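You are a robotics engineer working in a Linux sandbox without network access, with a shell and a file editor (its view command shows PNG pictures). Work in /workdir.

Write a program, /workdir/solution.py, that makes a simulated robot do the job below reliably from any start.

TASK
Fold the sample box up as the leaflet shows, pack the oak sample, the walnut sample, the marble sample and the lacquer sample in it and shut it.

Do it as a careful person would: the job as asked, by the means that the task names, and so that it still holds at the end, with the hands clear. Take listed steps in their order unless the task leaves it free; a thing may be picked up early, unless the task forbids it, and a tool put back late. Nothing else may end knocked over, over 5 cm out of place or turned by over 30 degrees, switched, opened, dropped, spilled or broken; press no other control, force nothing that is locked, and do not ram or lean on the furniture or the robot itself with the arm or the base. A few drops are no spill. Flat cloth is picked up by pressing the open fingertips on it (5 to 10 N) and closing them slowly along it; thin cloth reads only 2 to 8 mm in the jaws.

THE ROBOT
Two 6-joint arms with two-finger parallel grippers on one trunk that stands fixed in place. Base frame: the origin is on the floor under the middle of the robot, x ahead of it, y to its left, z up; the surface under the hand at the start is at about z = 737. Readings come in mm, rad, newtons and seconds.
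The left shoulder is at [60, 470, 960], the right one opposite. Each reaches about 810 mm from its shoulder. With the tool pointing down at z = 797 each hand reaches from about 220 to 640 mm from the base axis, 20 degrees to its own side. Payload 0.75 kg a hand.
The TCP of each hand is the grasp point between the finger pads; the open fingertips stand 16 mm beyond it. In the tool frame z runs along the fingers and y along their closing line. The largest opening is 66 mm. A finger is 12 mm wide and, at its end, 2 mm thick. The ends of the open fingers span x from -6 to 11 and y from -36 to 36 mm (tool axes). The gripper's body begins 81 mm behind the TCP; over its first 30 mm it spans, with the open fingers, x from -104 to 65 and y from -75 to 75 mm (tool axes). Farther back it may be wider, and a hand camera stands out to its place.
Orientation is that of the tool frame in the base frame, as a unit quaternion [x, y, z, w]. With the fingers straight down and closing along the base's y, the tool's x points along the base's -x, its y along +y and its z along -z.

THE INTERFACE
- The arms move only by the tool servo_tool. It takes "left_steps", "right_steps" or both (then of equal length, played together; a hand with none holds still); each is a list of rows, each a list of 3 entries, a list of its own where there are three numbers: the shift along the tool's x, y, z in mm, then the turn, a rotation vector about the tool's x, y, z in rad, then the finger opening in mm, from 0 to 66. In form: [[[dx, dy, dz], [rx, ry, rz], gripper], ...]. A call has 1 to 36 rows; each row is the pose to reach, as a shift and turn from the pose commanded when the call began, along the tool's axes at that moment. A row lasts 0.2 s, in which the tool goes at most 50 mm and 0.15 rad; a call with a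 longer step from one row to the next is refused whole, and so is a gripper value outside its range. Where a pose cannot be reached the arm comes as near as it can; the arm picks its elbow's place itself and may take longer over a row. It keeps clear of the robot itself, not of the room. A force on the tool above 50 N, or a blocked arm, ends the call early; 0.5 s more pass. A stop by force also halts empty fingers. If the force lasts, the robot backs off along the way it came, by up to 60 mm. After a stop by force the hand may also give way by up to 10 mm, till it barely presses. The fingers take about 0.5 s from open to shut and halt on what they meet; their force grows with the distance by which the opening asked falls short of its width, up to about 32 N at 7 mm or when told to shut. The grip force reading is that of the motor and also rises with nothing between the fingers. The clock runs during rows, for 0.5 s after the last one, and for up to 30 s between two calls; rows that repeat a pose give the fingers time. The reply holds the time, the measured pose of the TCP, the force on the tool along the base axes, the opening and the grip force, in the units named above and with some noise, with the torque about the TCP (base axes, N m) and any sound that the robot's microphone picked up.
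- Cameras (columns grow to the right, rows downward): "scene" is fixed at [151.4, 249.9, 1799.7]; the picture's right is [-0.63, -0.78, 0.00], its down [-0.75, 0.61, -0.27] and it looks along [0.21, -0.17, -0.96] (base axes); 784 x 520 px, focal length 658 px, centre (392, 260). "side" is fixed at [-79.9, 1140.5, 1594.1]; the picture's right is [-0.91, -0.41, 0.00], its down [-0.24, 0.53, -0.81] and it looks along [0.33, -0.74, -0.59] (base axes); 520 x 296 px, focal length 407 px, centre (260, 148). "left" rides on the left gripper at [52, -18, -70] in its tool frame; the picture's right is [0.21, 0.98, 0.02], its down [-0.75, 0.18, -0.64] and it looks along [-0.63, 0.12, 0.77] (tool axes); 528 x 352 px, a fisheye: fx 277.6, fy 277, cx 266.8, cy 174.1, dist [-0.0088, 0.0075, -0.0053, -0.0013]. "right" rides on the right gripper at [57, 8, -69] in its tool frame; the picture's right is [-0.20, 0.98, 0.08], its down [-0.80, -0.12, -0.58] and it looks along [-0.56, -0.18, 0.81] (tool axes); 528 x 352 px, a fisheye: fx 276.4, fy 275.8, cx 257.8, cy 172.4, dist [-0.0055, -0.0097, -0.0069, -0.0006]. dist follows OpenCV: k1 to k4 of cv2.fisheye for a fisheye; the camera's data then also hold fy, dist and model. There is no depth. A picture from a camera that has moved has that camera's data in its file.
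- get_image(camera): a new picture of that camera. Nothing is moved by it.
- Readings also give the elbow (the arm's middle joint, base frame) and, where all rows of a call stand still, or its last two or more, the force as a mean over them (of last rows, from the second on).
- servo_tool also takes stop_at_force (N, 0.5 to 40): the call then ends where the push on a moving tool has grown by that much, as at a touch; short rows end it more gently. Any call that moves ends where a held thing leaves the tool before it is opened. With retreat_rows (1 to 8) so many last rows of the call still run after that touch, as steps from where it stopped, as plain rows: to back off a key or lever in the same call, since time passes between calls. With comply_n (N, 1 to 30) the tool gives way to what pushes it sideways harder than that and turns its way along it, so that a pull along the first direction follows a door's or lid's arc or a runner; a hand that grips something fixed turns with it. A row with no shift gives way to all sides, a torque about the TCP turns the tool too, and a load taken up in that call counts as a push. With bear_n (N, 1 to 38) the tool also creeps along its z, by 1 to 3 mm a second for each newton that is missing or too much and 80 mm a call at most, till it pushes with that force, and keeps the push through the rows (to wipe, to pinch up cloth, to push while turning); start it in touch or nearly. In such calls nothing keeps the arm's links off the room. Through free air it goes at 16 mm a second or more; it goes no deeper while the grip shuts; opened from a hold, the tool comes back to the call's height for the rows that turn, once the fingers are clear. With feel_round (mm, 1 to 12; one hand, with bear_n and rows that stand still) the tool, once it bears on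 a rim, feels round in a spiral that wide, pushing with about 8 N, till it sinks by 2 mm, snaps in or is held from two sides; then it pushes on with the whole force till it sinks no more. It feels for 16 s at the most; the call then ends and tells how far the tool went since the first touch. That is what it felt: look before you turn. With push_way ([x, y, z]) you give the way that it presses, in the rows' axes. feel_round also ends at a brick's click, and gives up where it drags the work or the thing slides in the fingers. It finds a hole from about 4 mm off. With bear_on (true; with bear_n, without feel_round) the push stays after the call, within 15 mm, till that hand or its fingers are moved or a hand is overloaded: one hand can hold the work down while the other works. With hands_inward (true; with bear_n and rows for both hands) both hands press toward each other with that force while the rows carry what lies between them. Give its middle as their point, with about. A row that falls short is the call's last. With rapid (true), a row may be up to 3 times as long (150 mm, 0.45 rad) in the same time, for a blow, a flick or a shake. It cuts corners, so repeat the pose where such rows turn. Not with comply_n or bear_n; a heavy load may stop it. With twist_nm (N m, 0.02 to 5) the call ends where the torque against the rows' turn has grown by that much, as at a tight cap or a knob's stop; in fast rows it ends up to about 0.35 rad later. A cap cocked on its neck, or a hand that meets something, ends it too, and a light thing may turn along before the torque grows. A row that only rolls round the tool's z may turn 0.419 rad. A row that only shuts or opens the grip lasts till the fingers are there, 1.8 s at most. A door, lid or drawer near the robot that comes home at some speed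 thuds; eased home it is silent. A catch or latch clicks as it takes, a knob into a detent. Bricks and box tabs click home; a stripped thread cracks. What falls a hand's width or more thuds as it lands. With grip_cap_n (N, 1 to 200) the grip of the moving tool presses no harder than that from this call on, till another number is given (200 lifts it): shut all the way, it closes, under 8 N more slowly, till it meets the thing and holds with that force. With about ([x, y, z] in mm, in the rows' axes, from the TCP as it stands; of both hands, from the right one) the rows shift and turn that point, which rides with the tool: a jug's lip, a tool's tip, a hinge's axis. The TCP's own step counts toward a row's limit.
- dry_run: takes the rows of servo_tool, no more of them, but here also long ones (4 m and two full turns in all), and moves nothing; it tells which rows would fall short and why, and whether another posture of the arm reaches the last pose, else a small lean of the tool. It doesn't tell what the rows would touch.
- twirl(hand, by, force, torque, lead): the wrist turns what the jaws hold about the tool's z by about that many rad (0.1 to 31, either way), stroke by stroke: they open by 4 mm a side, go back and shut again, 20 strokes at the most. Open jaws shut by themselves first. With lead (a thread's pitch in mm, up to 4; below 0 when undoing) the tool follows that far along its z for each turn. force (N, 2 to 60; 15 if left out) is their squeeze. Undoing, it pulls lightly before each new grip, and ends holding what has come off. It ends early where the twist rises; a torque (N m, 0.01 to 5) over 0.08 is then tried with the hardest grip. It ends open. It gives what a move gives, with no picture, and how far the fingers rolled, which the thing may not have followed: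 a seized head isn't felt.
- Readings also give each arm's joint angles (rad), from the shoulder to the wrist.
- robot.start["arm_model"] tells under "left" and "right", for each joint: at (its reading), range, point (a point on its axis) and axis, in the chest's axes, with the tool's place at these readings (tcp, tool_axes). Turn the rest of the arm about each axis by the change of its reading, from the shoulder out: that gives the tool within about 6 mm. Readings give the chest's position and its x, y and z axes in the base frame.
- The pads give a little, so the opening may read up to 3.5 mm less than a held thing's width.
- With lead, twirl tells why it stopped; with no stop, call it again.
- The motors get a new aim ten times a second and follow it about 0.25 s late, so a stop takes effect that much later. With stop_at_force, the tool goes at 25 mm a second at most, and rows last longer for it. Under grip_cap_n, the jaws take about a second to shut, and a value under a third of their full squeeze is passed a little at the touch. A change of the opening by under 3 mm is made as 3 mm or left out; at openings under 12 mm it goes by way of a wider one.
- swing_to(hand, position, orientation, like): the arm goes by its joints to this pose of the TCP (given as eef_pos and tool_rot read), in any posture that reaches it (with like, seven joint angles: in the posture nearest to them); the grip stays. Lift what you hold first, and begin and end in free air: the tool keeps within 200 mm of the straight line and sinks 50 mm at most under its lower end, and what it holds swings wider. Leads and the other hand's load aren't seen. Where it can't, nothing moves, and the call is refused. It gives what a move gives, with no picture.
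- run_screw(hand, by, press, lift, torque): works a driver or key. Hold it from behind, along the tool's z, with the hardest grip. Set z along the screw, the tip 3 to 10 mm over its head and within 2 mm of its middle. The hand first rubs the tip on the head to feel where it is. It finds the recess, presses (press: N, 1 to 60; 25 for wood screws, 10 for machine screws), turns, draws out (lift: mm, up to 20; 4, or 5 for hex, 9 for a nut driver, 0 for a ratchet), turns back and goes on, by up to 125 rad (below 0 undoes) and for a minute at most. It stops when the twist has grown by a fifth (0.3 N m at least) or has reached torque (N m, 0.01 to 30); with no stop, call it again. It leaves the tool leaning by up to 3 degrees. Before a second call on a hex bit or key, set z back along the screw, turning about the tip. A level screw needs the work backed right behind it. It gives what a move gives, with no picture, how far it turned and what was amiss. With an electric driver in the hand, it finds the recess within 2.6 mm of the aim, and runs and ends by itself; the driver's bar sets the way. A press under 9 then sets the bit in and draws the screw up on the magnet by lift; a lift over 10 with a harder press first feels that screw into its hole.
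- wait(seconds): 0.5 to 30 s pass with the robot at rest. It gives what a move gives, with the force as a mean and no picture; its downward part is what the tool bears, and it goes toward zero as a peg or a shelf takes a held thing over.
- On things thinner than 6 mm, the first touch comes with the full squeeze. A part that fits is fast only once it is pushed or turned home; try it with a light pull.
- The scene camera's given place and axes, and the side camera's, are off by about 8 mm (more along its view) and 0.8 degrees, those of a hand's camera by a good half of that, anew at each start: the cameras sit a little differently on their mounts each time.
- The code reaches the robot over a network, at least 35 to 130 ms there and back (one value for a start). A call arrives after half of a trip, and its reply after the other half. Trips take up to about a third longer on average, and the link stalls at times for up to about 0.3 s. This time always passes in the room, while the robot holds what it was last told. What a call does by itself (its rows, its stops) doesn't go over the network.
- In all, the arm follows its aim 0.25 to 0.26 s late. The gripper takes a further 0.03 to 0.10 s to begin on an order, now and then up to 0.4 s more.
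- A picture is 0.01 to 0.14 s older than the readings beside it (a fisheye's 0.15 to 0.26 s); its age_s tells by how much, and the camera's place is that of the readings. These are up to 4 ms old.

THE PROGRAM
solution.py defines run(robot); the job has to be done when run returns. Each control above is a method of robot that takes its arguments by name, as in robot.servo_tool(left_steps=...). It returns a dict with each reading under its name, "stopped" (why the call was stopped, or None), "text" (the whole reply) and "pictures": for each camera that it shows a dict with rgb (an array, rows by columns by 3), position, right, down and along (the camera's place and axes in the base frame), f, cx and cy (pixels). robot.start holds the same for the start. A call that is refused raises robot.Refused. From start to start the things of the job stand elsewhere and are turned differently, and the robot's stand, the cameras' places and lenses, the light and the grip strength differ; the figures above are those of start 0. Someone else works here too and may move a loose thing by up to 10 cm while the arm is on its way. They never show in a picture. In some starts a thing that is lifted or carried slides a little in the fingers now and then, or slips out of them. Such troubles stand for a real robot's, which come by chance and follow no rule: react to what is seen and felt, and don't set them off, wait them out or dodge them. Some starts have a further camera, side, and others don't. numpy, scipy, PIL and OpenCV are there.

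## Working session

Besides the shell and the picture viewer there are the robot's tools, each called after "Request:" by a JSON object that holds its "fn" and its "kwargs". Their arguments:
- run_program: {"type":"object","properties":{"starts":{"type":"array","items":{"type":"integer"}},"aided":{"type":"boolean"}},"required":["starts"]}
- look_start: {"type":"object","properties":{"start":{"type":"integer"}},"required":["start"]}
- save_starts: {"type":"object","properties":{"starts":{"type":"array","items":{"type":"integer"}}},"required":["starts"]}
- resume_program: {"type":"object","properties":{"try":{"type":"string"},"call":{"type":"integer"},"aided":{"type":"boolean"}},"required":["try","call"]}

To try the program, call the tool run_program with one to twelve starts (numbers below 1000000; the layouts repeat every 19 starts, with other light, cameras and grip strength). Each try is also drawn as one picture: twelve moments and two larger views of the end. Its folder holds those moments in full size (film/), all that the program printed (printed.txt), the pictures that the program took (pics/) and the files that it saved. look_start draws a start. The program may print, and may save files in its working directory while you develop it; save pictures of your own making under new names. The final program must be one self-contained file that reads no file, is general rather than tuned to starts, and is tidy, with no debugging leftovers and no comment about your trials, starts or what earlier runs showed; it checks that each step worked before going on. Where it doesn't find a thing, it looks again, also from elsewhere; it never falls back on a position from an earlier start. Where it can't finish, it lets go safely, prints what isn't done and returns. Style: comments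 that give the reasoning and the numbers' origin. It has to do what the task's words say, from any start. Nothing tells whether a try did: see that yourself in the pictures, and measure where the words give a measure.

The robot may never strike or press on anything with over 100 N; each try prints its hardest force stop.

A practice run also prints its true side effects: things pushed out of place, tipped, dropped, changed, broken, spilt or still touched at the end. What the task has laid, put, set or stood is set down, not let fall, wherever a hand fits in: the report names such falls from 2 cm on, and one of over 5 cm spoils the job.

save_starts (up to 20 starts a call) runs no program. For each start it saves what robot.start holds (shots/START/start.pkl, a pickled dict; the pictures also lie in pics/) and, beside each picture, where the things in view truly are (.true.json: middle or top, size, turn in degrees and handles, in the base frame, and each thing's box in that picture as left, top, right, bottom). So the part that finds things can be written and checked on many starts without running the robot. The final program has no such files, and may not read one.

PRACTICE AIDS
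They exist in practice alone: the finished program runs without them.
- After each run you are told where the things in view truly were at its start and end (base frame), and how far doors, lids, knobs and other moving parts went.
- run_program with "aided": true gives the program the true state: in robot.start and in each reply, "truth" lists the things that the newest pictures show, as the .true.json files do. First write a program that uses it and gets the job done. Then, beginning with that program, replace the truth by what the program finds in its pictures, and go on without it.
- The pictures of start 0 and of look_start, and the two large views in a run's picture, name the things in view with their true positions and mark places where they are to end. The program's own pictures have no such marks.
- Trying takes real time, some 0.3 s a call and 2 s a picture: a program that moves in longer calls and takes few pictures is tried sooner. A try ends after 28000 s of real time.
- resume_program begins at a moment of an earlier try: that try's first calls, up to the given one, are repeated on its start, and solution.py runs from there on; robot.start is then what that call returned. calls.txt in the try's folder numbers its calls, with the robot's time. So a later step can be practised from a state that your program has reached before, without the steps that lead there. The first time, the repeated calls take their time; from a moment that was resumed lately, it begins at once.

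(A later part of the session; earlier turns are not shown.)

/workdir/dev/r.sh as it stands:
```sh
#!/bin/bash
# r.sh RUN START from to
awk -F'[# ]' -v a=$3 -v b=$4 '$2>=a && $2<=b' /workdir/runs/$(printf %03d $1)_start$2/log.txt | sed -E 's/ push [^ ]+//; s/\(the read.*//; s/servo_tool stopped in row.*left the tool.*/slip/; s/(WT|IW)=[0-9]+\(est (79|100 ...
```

Request:
{"fn": "run_program", "kwargs": {"starts": [0,1,3], "aided": true}}

```text
start 0: the program ran to its end; ended at 1510 s after 642 calls; force stops 2, the hardest at 54 N; side effects: none; picture: runs/088_start0/film.png
truly, at the start (base frame, mm): sample box middle [489.0, 228.0, 738.0], turned 12.0 degrees; oak sample middle [308.0, -141.0, 746.0], turned -9.0 degrees; sample box inside top [489.0, 229.0, 740.0], turned 12.0 degrees; walnut sample middle [508.0, -53.0, 746.0], turned 55.0 degrees; marble sample middle [348.0, -17.0, 746.0], turned -122.0 degrees; lacquer sample middle [447.0, -187.0, 746.0], turned -153.0 degrees; sample box left front ear middle [400.0, 93.0, 738.0], turned to -0.0 degrees (shut 90.0, open 0.0); sample box left side middle [376.0, 203.0, 738.0], turned to 0.0 degrees (shut 90.0, open 0.0); sample box inner wall middle [523.0, 66.0, 738.0], turned to 0.0 degrees (shut 90.0, open 0.0); sample box wall top middle [518.0, 93.0, 738.0], turned to -0.0 degrees (shut 90.0, open 0.0); sample box front wall middle [512.0, 119.0, 738.0], turned to -0.0 degrees (shut 90.0, open 0.0); sample box left back ear middle [353.0, 311.0, 738.0], turned to 0.0 degrees (shut 90.0, open 0.0); sample box back wall middle [466.0, 336.0, 738.0], turned to -0.0 degrees (shut 90.0, open 0.0)
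truly, at the end (base frame, mm): sample box middle [382.0, -43.0, 738.0], turned -1.0 degrees; oak sample middle [418.0, 2.0, 749.0], turned -1.0 degrees; sample box inside top [382.0, -41.0, 740.0], turned -1.0 degrees; walnut sample middle [350.0, 1.0, 749.0], turned 180.0 degrees; marble sample middle [320.0, 594.0, 746.0], turned -67.0 degrees; lacquer sample middle [504.0, -271.0, 746.0], turned -67.0 degrees; sample box lid flap middle [387.0, 215.0, 876.0], turned to 66.2 degrees (shut 90.0, open 0.0); sample box left lid wing middle [300.0, 145.0, 829.0], turned to 93.5 degrees (shut 90.0, open 0.0); sample box lid middle [386.0, 151.0, 811.0], turned to -1.0 degrees (shut 90.0, open 0.0); sample box wall top middle [381.0, -126.0, 787.0], turned to 75.8 degrees (shut 90.0, open 0.0); sample box left front ear middle [318.0, -125.0, 763.0], turned to 89.6 degrees (shut 90.0, open 0.0); sample box right lid wing middle [472.0, 142.0, 829.0], turned to 91.8 degrees (shut 90.0, open 0.0); sample box front wall middle [381.0, -129.0, 763.0], turned to 89.6 degrees (shut 90.0, open 0.0); sample box inner wall middle [381.0, -122.0, 764.0], turned to 103.0 degrees (shut 90.0, open 0.0); sample box right front ear middle [443.0, -127.0, 763.0], turned to 89.6 degrees (shut 90.0, open 0.0); sample box left side middle [290.0, -41.0, 763.0], turned to 88.9 degrees (shut 90.0, open 0.0)
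truly, parts that move: sample box left front ear turns from 90 (shut) to 0 (open) degrees: -0 at the start, -3.5 to 143 on the way, 89.6 at the end; sample box left side turns from 90 (shut) to 0 (open) degrees: 0 at the start, -0.1 to 135.7 on the way, 88.9 at the end; sample box inner wall turns from 90 (shut) to 0 (open) degrees: 0 at the start, -0.5 to 127 on the way, 103 at the end; sample box wall top turns from 90 (shut) to 0 (open) degrees: -0 at the start, -0 to 82.5 on the way, 75.8 at the end; sample box front wall turns from 90 (shut) to 0 (open) degrees: -0 at the start, -0.1 to 90.6 on the way, 89.6 at the end; sample box left back ear turns from 90 (shut) to 0 (open) degrees: 0 at the start, -2.5 to 154.3 on the way, 91.8 at the end; sample box back wall turns from 90 (shut) to 0 (open) degrees: -0 at the start, -1.8 to 37.5 on the way, 34.9 at the end; sample box left lid wing turns from 90 (shut) to 0 (open) degrees: 0 at the start, 0 to 156.1 on the way, 93.5 at the end
Could not pack the marble sample: the left arm was stopped: out of reach.

start 1: the program ran to its end; ended at 1085 s after 484 calls; force stops 1, the hardest at 51 N; side effects: none; picture: runs/088_start1/film.png
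truly, at the start (base frame, mm): sample box middle [373.0, 129.0, 738.0], turned -12.0 degrees; oak sample middle [449.0, -283.0, 745.0], turned 145.0 degrees; sample box inside top [373.0, 130.0, 740.0], turned -12.0 degrees; walnut sample middle [561.0, -149.0, 745.0], turned -105.0 degrees; marble sample middle [254.0, -151.0, 745.0], turned -112.0 degrees; lacquer sample middle [224.0, -258.0, 745.0], turned 69.0 degrees; sample box left front ear middle [237.0, 42.0, 738.0], turned to -0.0 degrees (shut 90.0, open 0.0); sample box front wall middle [350.0, 20.0, 738.0], turned to -0.0 degrees (shut 90.0, open 0.0); sample box left side middle [260.0, 152.0, 738.0], turned to 0.0 degrees (shut 90.0, open 0.0); sample box wall top middle [345.0, -7.0, 738.0], turned to -0.0 degrees (shut 90.0, open 0.0); sample box inner wall middle [339.0, -33.0, 738.0], turned to 0.0 degrees (shut 90.0, open 0.0); sample box right front ear middle [463.0, -5.0, 738.0], turned to -0.0 degrees (shut 90.0, open 0.0); sample box left back ear middle [282.0, 260.0, 738.0], turned to 0.0 degrees (shut 90.0, open 0.0); sample box back wall middle [395.0, 237.0, 738.0], turned to -0.0 degrees (shut 90.0, open 0.0); sample box right side middle [486.0, 105.0, 738.0], turned to 0.0 degrees (shut 90.0, open 0.0); sample box right back ear middle [508.0, 213.0, 738.0], turned to 0.0 degrees (shut 90.0, open 0.0)
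truly, at the end (base frame, mm): sample box middle [382.0, 15.0, 738.0], turned -4.0 degrees; oak sample middle [489.0, -304.0, 745.0], turned 112.0 degrees; sample box inside top [382.0, 16.0, 740.0], turned -4.0 degrees; walnut sample middle [562.0, -230.0, 745.0], turned -65.0 degrees; marble sample middle [289.0, -342.0, 745.0], turned -60.0 degrees; lacquer sample middle [224.0, -258.0, 745.0], turned 69.0 degrees; sample box lid flap middle [403.0, 331.0, 738.0], turned to 0.1 degrees (shut 90.0, open 0.0); sample box left lid wing middle [291.0, 241.0, 738.0], turned to 0.0 degrees (shut 90.0, open 0.0); sample box lid middle [396.0, 230.0, 738.0], turned to 0.0 degrees (shut 90.0, open 0.0); sample box left back ear middle [318.0, 101.0, 767.0], turned to 93.0 degrees (shut 90.0, open 0.0); sample box right lid wing middle [502.0, 226.0, 738.0], turned to 0.0 degrees (shut 90.0, open 0.0); sample box wall top middle [374.0, -102.0, 779.0], turned to 34.8 degrees (shut 90.0, open 0.0); sample box back wall middle [389.0, 125.0, 738.0], turned to -0.0 degrees (shut 90.0, open 0.0); sample box inner wall middle [375.0, -80.0, 791.0], turned to 72.8 degrees (shut 90.0, open 0.0); sample box front wall middle [375.0, -87.0, 757.0], turned to 51.0 degrees (shut 90.0, open 0.0); sample box left front ear middle [309.0, -66.0, 767.0], turned to 85.9 degrees (shut 90.0, open 0.0)
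truly, parts that move: sample box left front ear turns from 90 (shut) to 0 (open) degrees: -0 at the start, -0 to 144.3 on the way, 85.9 at the end; sample box front wall turns from 90 (shut) to 0 (open) degrees: -0 at the start, -0.1 to 90.6 on the way, 51 at the end; sample box left side turns from 90 (shut) to 0 (open) degrees: 0 at the start, 0 to 133 on the way, 79.2 at the end; sample box wall top turns from 90 (shut) to 0 (open) degrees: -0 at the start, -0.4 to 62.7 on the way, 34.8 at the end; sample box inner wall turns from 90 (shut) to 0 (open) degrees: 0 at the start, -0.3 to 125 on the way, 72.8 at the end; sample box right front ear turns from 90 (shut) to 0 (open) degrees: -0 at the start, -4.3 to 146.5 on the way, 87.1 at the end; sample box left back ear turns from 90 (shut) to 0 (open) degrees: 0 at the start, -0.2 to 156.2 on the way, 93 at the end; sample box back wall turns from 90 (shut) to 0 (open) degrees: -0 at the start, -1.5 to 1.9 on the way, -0 at the end
Could not fold and lock the front wall: the front wall's tabs did not click home.

start 3: the program ran to its end; ended at 1611 s after 716 calls; force stops 1, the hardest at 66 N; side effects: none; picture: runs/088_start3/film.png
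truly, at the start (base frame, mm): sample box middle [424.0, 181.0, 735.0], turned 3.0 degrees; oak sample middle [276.0, -15.0, 743.0], turned 98.0 degrees; sample box inside top [424.0, 183.0, 736.0], turned 3.0 degrees; walnut sample middle [410.0, -159.0, 743.0], turned -80.0 degrees; marble sample middle [541.0, -130.0, 743.0], turned 77.0 degrees; lacquer sample middle [433.0, -62.0, 743.0], turned 95.0 degrees; sample box inner wall middle [433.0, 16.0, 735.0], turned to 0.0 degrees (shut 90.0, open 0.0); sample box left front ear middle [315.0, 62.0, 735.0], turned to -0.0 degrees (shut 90.0, open 0.0); sample box wall top middle [432.0, 43.0, 735.0], turned to -0.0 degrees (shut 90.0, open 0.0); sample box left side middle [309.0, 174.0, 735.0], turned to 0.0 degrees (shut 90.0, open 0.0); sample box front wall middle [430.0, 70.0, 735.0], turned to -0.0 degrees (shut 90.0, open 0.0); sample box left back ear middle [303.0, 284.0, 735.0], turned to 0.0 degrees (shut 90.0, open 0.0); sample box back wall middle [418.0, 291.0, 735.0], turned to -0.0 degrees (shut 90.0, open 0.0); sample box right side middle [540.0, 187.0, 735.0], turned to 0.0 degrees (shut 90.0, open 0.0); sample box left lid wing middle [306.0, 394.0, 735.0], turned to 0.0 degrees (shut 90.0, open 0.0); sample box right back ear middle [533.0, 297.0, 735.0], turned to 0.0 degrees (shut 90.0, open 0.0)
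truly, at the end (base frame, mm): sample box middle [395.0, -42.0, 735.0], turned -2.0 degrees; oak sample middle [427.0, -4.0, 746.0], turned -179.0 degrees; sample box inside top [395.0, -40.0, 736.0], turned -2.0 degrees; walnut sample middle [362.0, -4.0, 746.0], turned -3.0 degrees; marble sample middle [427.0, -73.0, 746.0], turned 177.0 degrees; lacquer sample middle [358.0, -77.0, 746.0], turned 178.0 degrees; sample box wall top middle [392.0, -125.0, 784.0], turned to 75.7 degrees (shut 90.0, open 0.0); sample box left front ear middle [330.0, -123.0, 759.0], turned to 89.6 degrees (shut 90.0, open 0.0); sample box front wall middle [392.0, -129.0, 759.0], turned to 89.6 degrees (shut 90.0, open 0.0); sample box inner wall middle [392.0, -121.0, 761.0], turned to 103.2 degrees (shut 90.0, open 0.0); sample box lid flap middle [393.0, -117.0, 763.0], turned to 87.1 degrees (shut 90.0, open 0.0); sample box right front ear middle [455.0, -127.0, 759.0], turned to 89.6 degrees (shut 90.0, open 0.0); sample box left back ear middle [332.0, 43.0, 759.0], turned to 89.5 degrees (shut 90.0, open 0.0); sample box left side middle [303.0, -39.0, 759.0], turned to 89.2 degrees (shut 90.0, open 0.0); sample box left lid wing middle [309.0, -35.0, 764.0], turned to 92.8 degrees (shut 90.0, open 0.0); sample box lid middle [395.0, -35.0, 783.0], turned to 92.5 degrees (shut 90.0, open 0.0)
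truly, parts that move: sample box inner wall turns from 90 (shut) to 0 (open) degrees: 0 at the start, -0.3 to 132.4 on the way, 103.2 at the end; sample box left front ear turns from 90 (shut) to 0 (open) degrees: -0 at the start, -0 to 146.7 on the way, 89.6 at the end; sample box wall top turns from 90 (shut) to 0 (open) degrees: -0 at the start, -0 to 82.3 on the way, 75.7 at the end; sample box left side turns from 90 (shut) to 0 (open) degrees: 0 at the start, 0 to 129.2 on the way, 89.2 at the end; sample box front wall turns from 90 (shut) to 0 (open) degrees: -0 at the start, -0.1 to 90.6 on the way, 89.6 at the end; sample box left back ear turns from 90 (shut) to 0 (open) degrees: 0 at the start, -0.1 to 156 on the way, 89.5 at the end; sample box back wall turns from 90 (shut) to 0 (open) degrees: -0 at the start, -3.3 to 90.6 on the way, 87.4 at the end; sample box right side turns from 90 (shut) to 0 (open) degrees: 0 at the start, 0 to 136.5 on the way, 89.2 at the end
```

```bash
cd /workdir && python3 dev/sum.py 88; for s in 0 1 3; do dev/r.sh 88 $s 0 999 | grep -E "lift the|drop|tipped (-[0-9.]+|[0-9.]+) is" | sed -E 's/ err [^ ]+//; s/^#[0-9]+ //; s/tipped //; s/plan lift the/\n/' | tr '\n' '|' | sed 's/||/\n/g'; echo; done
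```

```text
## 088_start0 last step 16 pushes 4 maxerr 6 
  [1]#89 the walnut sample has moved LS135 RS136 RBE153 LBE154 RFE146 LFE143 
  [9]#439 the right arm was stopped:  at 53 N  pWT56 rWT62 rWT68 rWT74 rWT80 rWT82 
  [10]#506 the left arm was stopped:  at 54 N  RW152 LW156 FL112 
  [16]#638 the left arm was stopped: out of reach
## 088_start1 last step 9 pushes 3 maxerr 18 LS133 RS136 RBE157 LBE156 RFE146 LFE144 
  [9]#383 the right arm was stopped:  at 51 N  
  [9]#430 the front wall's tabs did not click home pWT57 rWT61 rWT63 
  [9]#483 the front wall's tabs did not click home
## 088_start3 last step 18 pushes 4 maxerr 5 LS129 RS136 RBE157 LBE156 RFE146 LFE147 pWT57 rWT78 rWT82 
  [10]#509 the left arm was stopped:  at 66 N  RW151 LW157 FL112 bFL111 fL92
| left side left (0, 0, -1) 22 22|drop 7.9 lag -3,5,0 w64.4 |-1.7 is -1.4 G9.0 lag -1,4,0 w52.6 |-3.9 is -3.0 G6.9 lag -5,4,0 w52.2 |-3.2 is -2.8 G15.6 lag -5,4,0 w51.1 |16.0 is 16.4 G15.2 lag -5,3,0 w50.4 LS=21|42.0 is 42.0 G15.2 lag -5,3,1 w48.2 LS=49
 right side left (60, 10, 1) 7 7|drop 2.4 lag -3,3,1 w65.9 |-1.2 is -1.7 G4.8 lag -1,3,1 w62.6 |-3.4 is -2.8 G6.0 lag 4,3,2 w53.6 |-2.7 is -2.4 G15.1 lag 3,4,1 w50.0 |16.0 is 15.5 G15.6 lag 3,5,1 w47.5 RS=19|42.0 is 41.8 G9.6 lag 4,5,2 w44.3 RS=44
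 inner wall right (0, 0, -1) 34 34|drop 2.7 lag -4,-4,0 w65.2 |-1.5 is -1.1 G9.1 lag -4,-2,0 w53.6 |-3.7 is -2.9 G6.6 lag -4,-5,1 w52.9 |-3.0 is -2.4 G15.6 lag -3,-5,0 w52.6 |16.0 is 16.4 G15.0 lag -3,-6,0 w51.5 WT=10 IW=11|42.0 is 42.6 G15.2 lag -4,-5,1 w48.6 WT=3 IW=50|
| left side left (0, 0, -1) 20 20|drop 2.5 lag 0,1,0 w65.5 |-1.3 is -1.4 G5.2 lag 0,1,0 w56.4 |-3.5 is -3.1 G6.2 lag -5,1,0 w48.9 |-2.8 is -2.1 G16.3 lag -9,1,0 w47.6 |16.0 is 16.3 G14.8 lag -10,1,0 w46.8 LS=20|42.0 is 42.4 G16.0 lag -8,0,2 w45.5 LS=46
 right side left (60, 10, 1) 1 1|drop 3.3 lag -2,2,0 w66.0 |-2.0 is -1.9 G6.9 lag -1,2,0 w60.8 |-4.2 is -3.4 G6.3 lag 4,2,1 w50.7 |-3.5 is -3.1 G8.1 lag 3,5,0 w44.7 |16.0 is 15.5 G6.9 lag 1,6,1 w44.2 RS=18|42.0 is 41.6 G5.8 lag 0,5,3 w44.2 RS=44
 inner wall right (0, 0, -1) 34 34|drop 2.6 lag -2,-1,0 w65.5 |-1.4 is -1.3 G5.5 lag -2,0,-1 w56.4 |-3.6 is -3.1 G7.1 lag -2,-5,0 w49.9 |-2.9 is -2.2 G15.3 lag -1,-8,0 w48.6 |16.0 is 16.7 G15.4 lag -1,-9,1 w48.1 WT=6 IW=15|42.0 is 42.9 G16.8 lag -1,-9,1 w46.0 WT=2 IW=48|
| left side left (-30, 0, -1) 20 20|drop 3.1 lag -2,2,0 w65.1 |-1.8 is -1.7 G9.3 lag 0,3,0 w54.3 |-4.0 is -3.4 G6.5 lag -5,2,0 w49.1 |-3.3 is -2.5 G15.9 lag -7,2,0 w48.3 |16.0 is 16.0 G12.8 lag -5,0,0 w47.2 LS=20|42.0 is 41.8 G15.4 lag -3,-2,2 w45.6 LS=46
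 right side left (60, 10, 1) 4 4|drop 3.4 lag -3,1,1 w65.6 |-2.1 is -2.0 G5.6 lag 1,1,1 w62.1 |-4.3 is -3.7 G3.6 lag 4,2,2 w52.7 |-3.6 is -3.4 G5.5 lag 1,4,1 w43.7 |16.0 is 15.0 G4.4 lag 0,6,2 w43.5 RS=18|42.0 is 41.5 G4.7 lag 1,6,4 w43.5 RS=44
 inner wall right (0, 0, -1) 30 30|drop 2.7 lag -1,-2,-1 w65.3 |-1.5 is -1.1 G8.8 lag -2,-2,0 w55.9 |-3.7 is -3.0 G5.2 lag -2,-4,0 w54.8 |-3.0 is -2.4 G15.6 lag -2,-5,-1 w52.4 |16.0 is 16.3 G15.8 lag -1,-5,0 w51.6 WT=10 IW=11|42.0 is 41.8 G15.7 lag 1,-2,1 w48.6 WT=4 IW=48|
```

```bash
cd /workdir && ls && wc -l src/*.py && ls runs | tail -12
```

```text
dev
pics
runs
shots
solution.py
src
start0
tmp
   498 src/a_core.py
   491 src/b_vision.py
   117 src/c_table.py
   242 src/d_bench.py
   495 src/e_fold.py
   354 src/f_pack.py
    61 src/g_run.py
    94 src/z_dev.py
  2352 total
082_start1
083_start1
084_start0
084_start1
084_start2
084_start3
085_start2
086_start2
087_start2
088_start0
088_start1
088_start3
```

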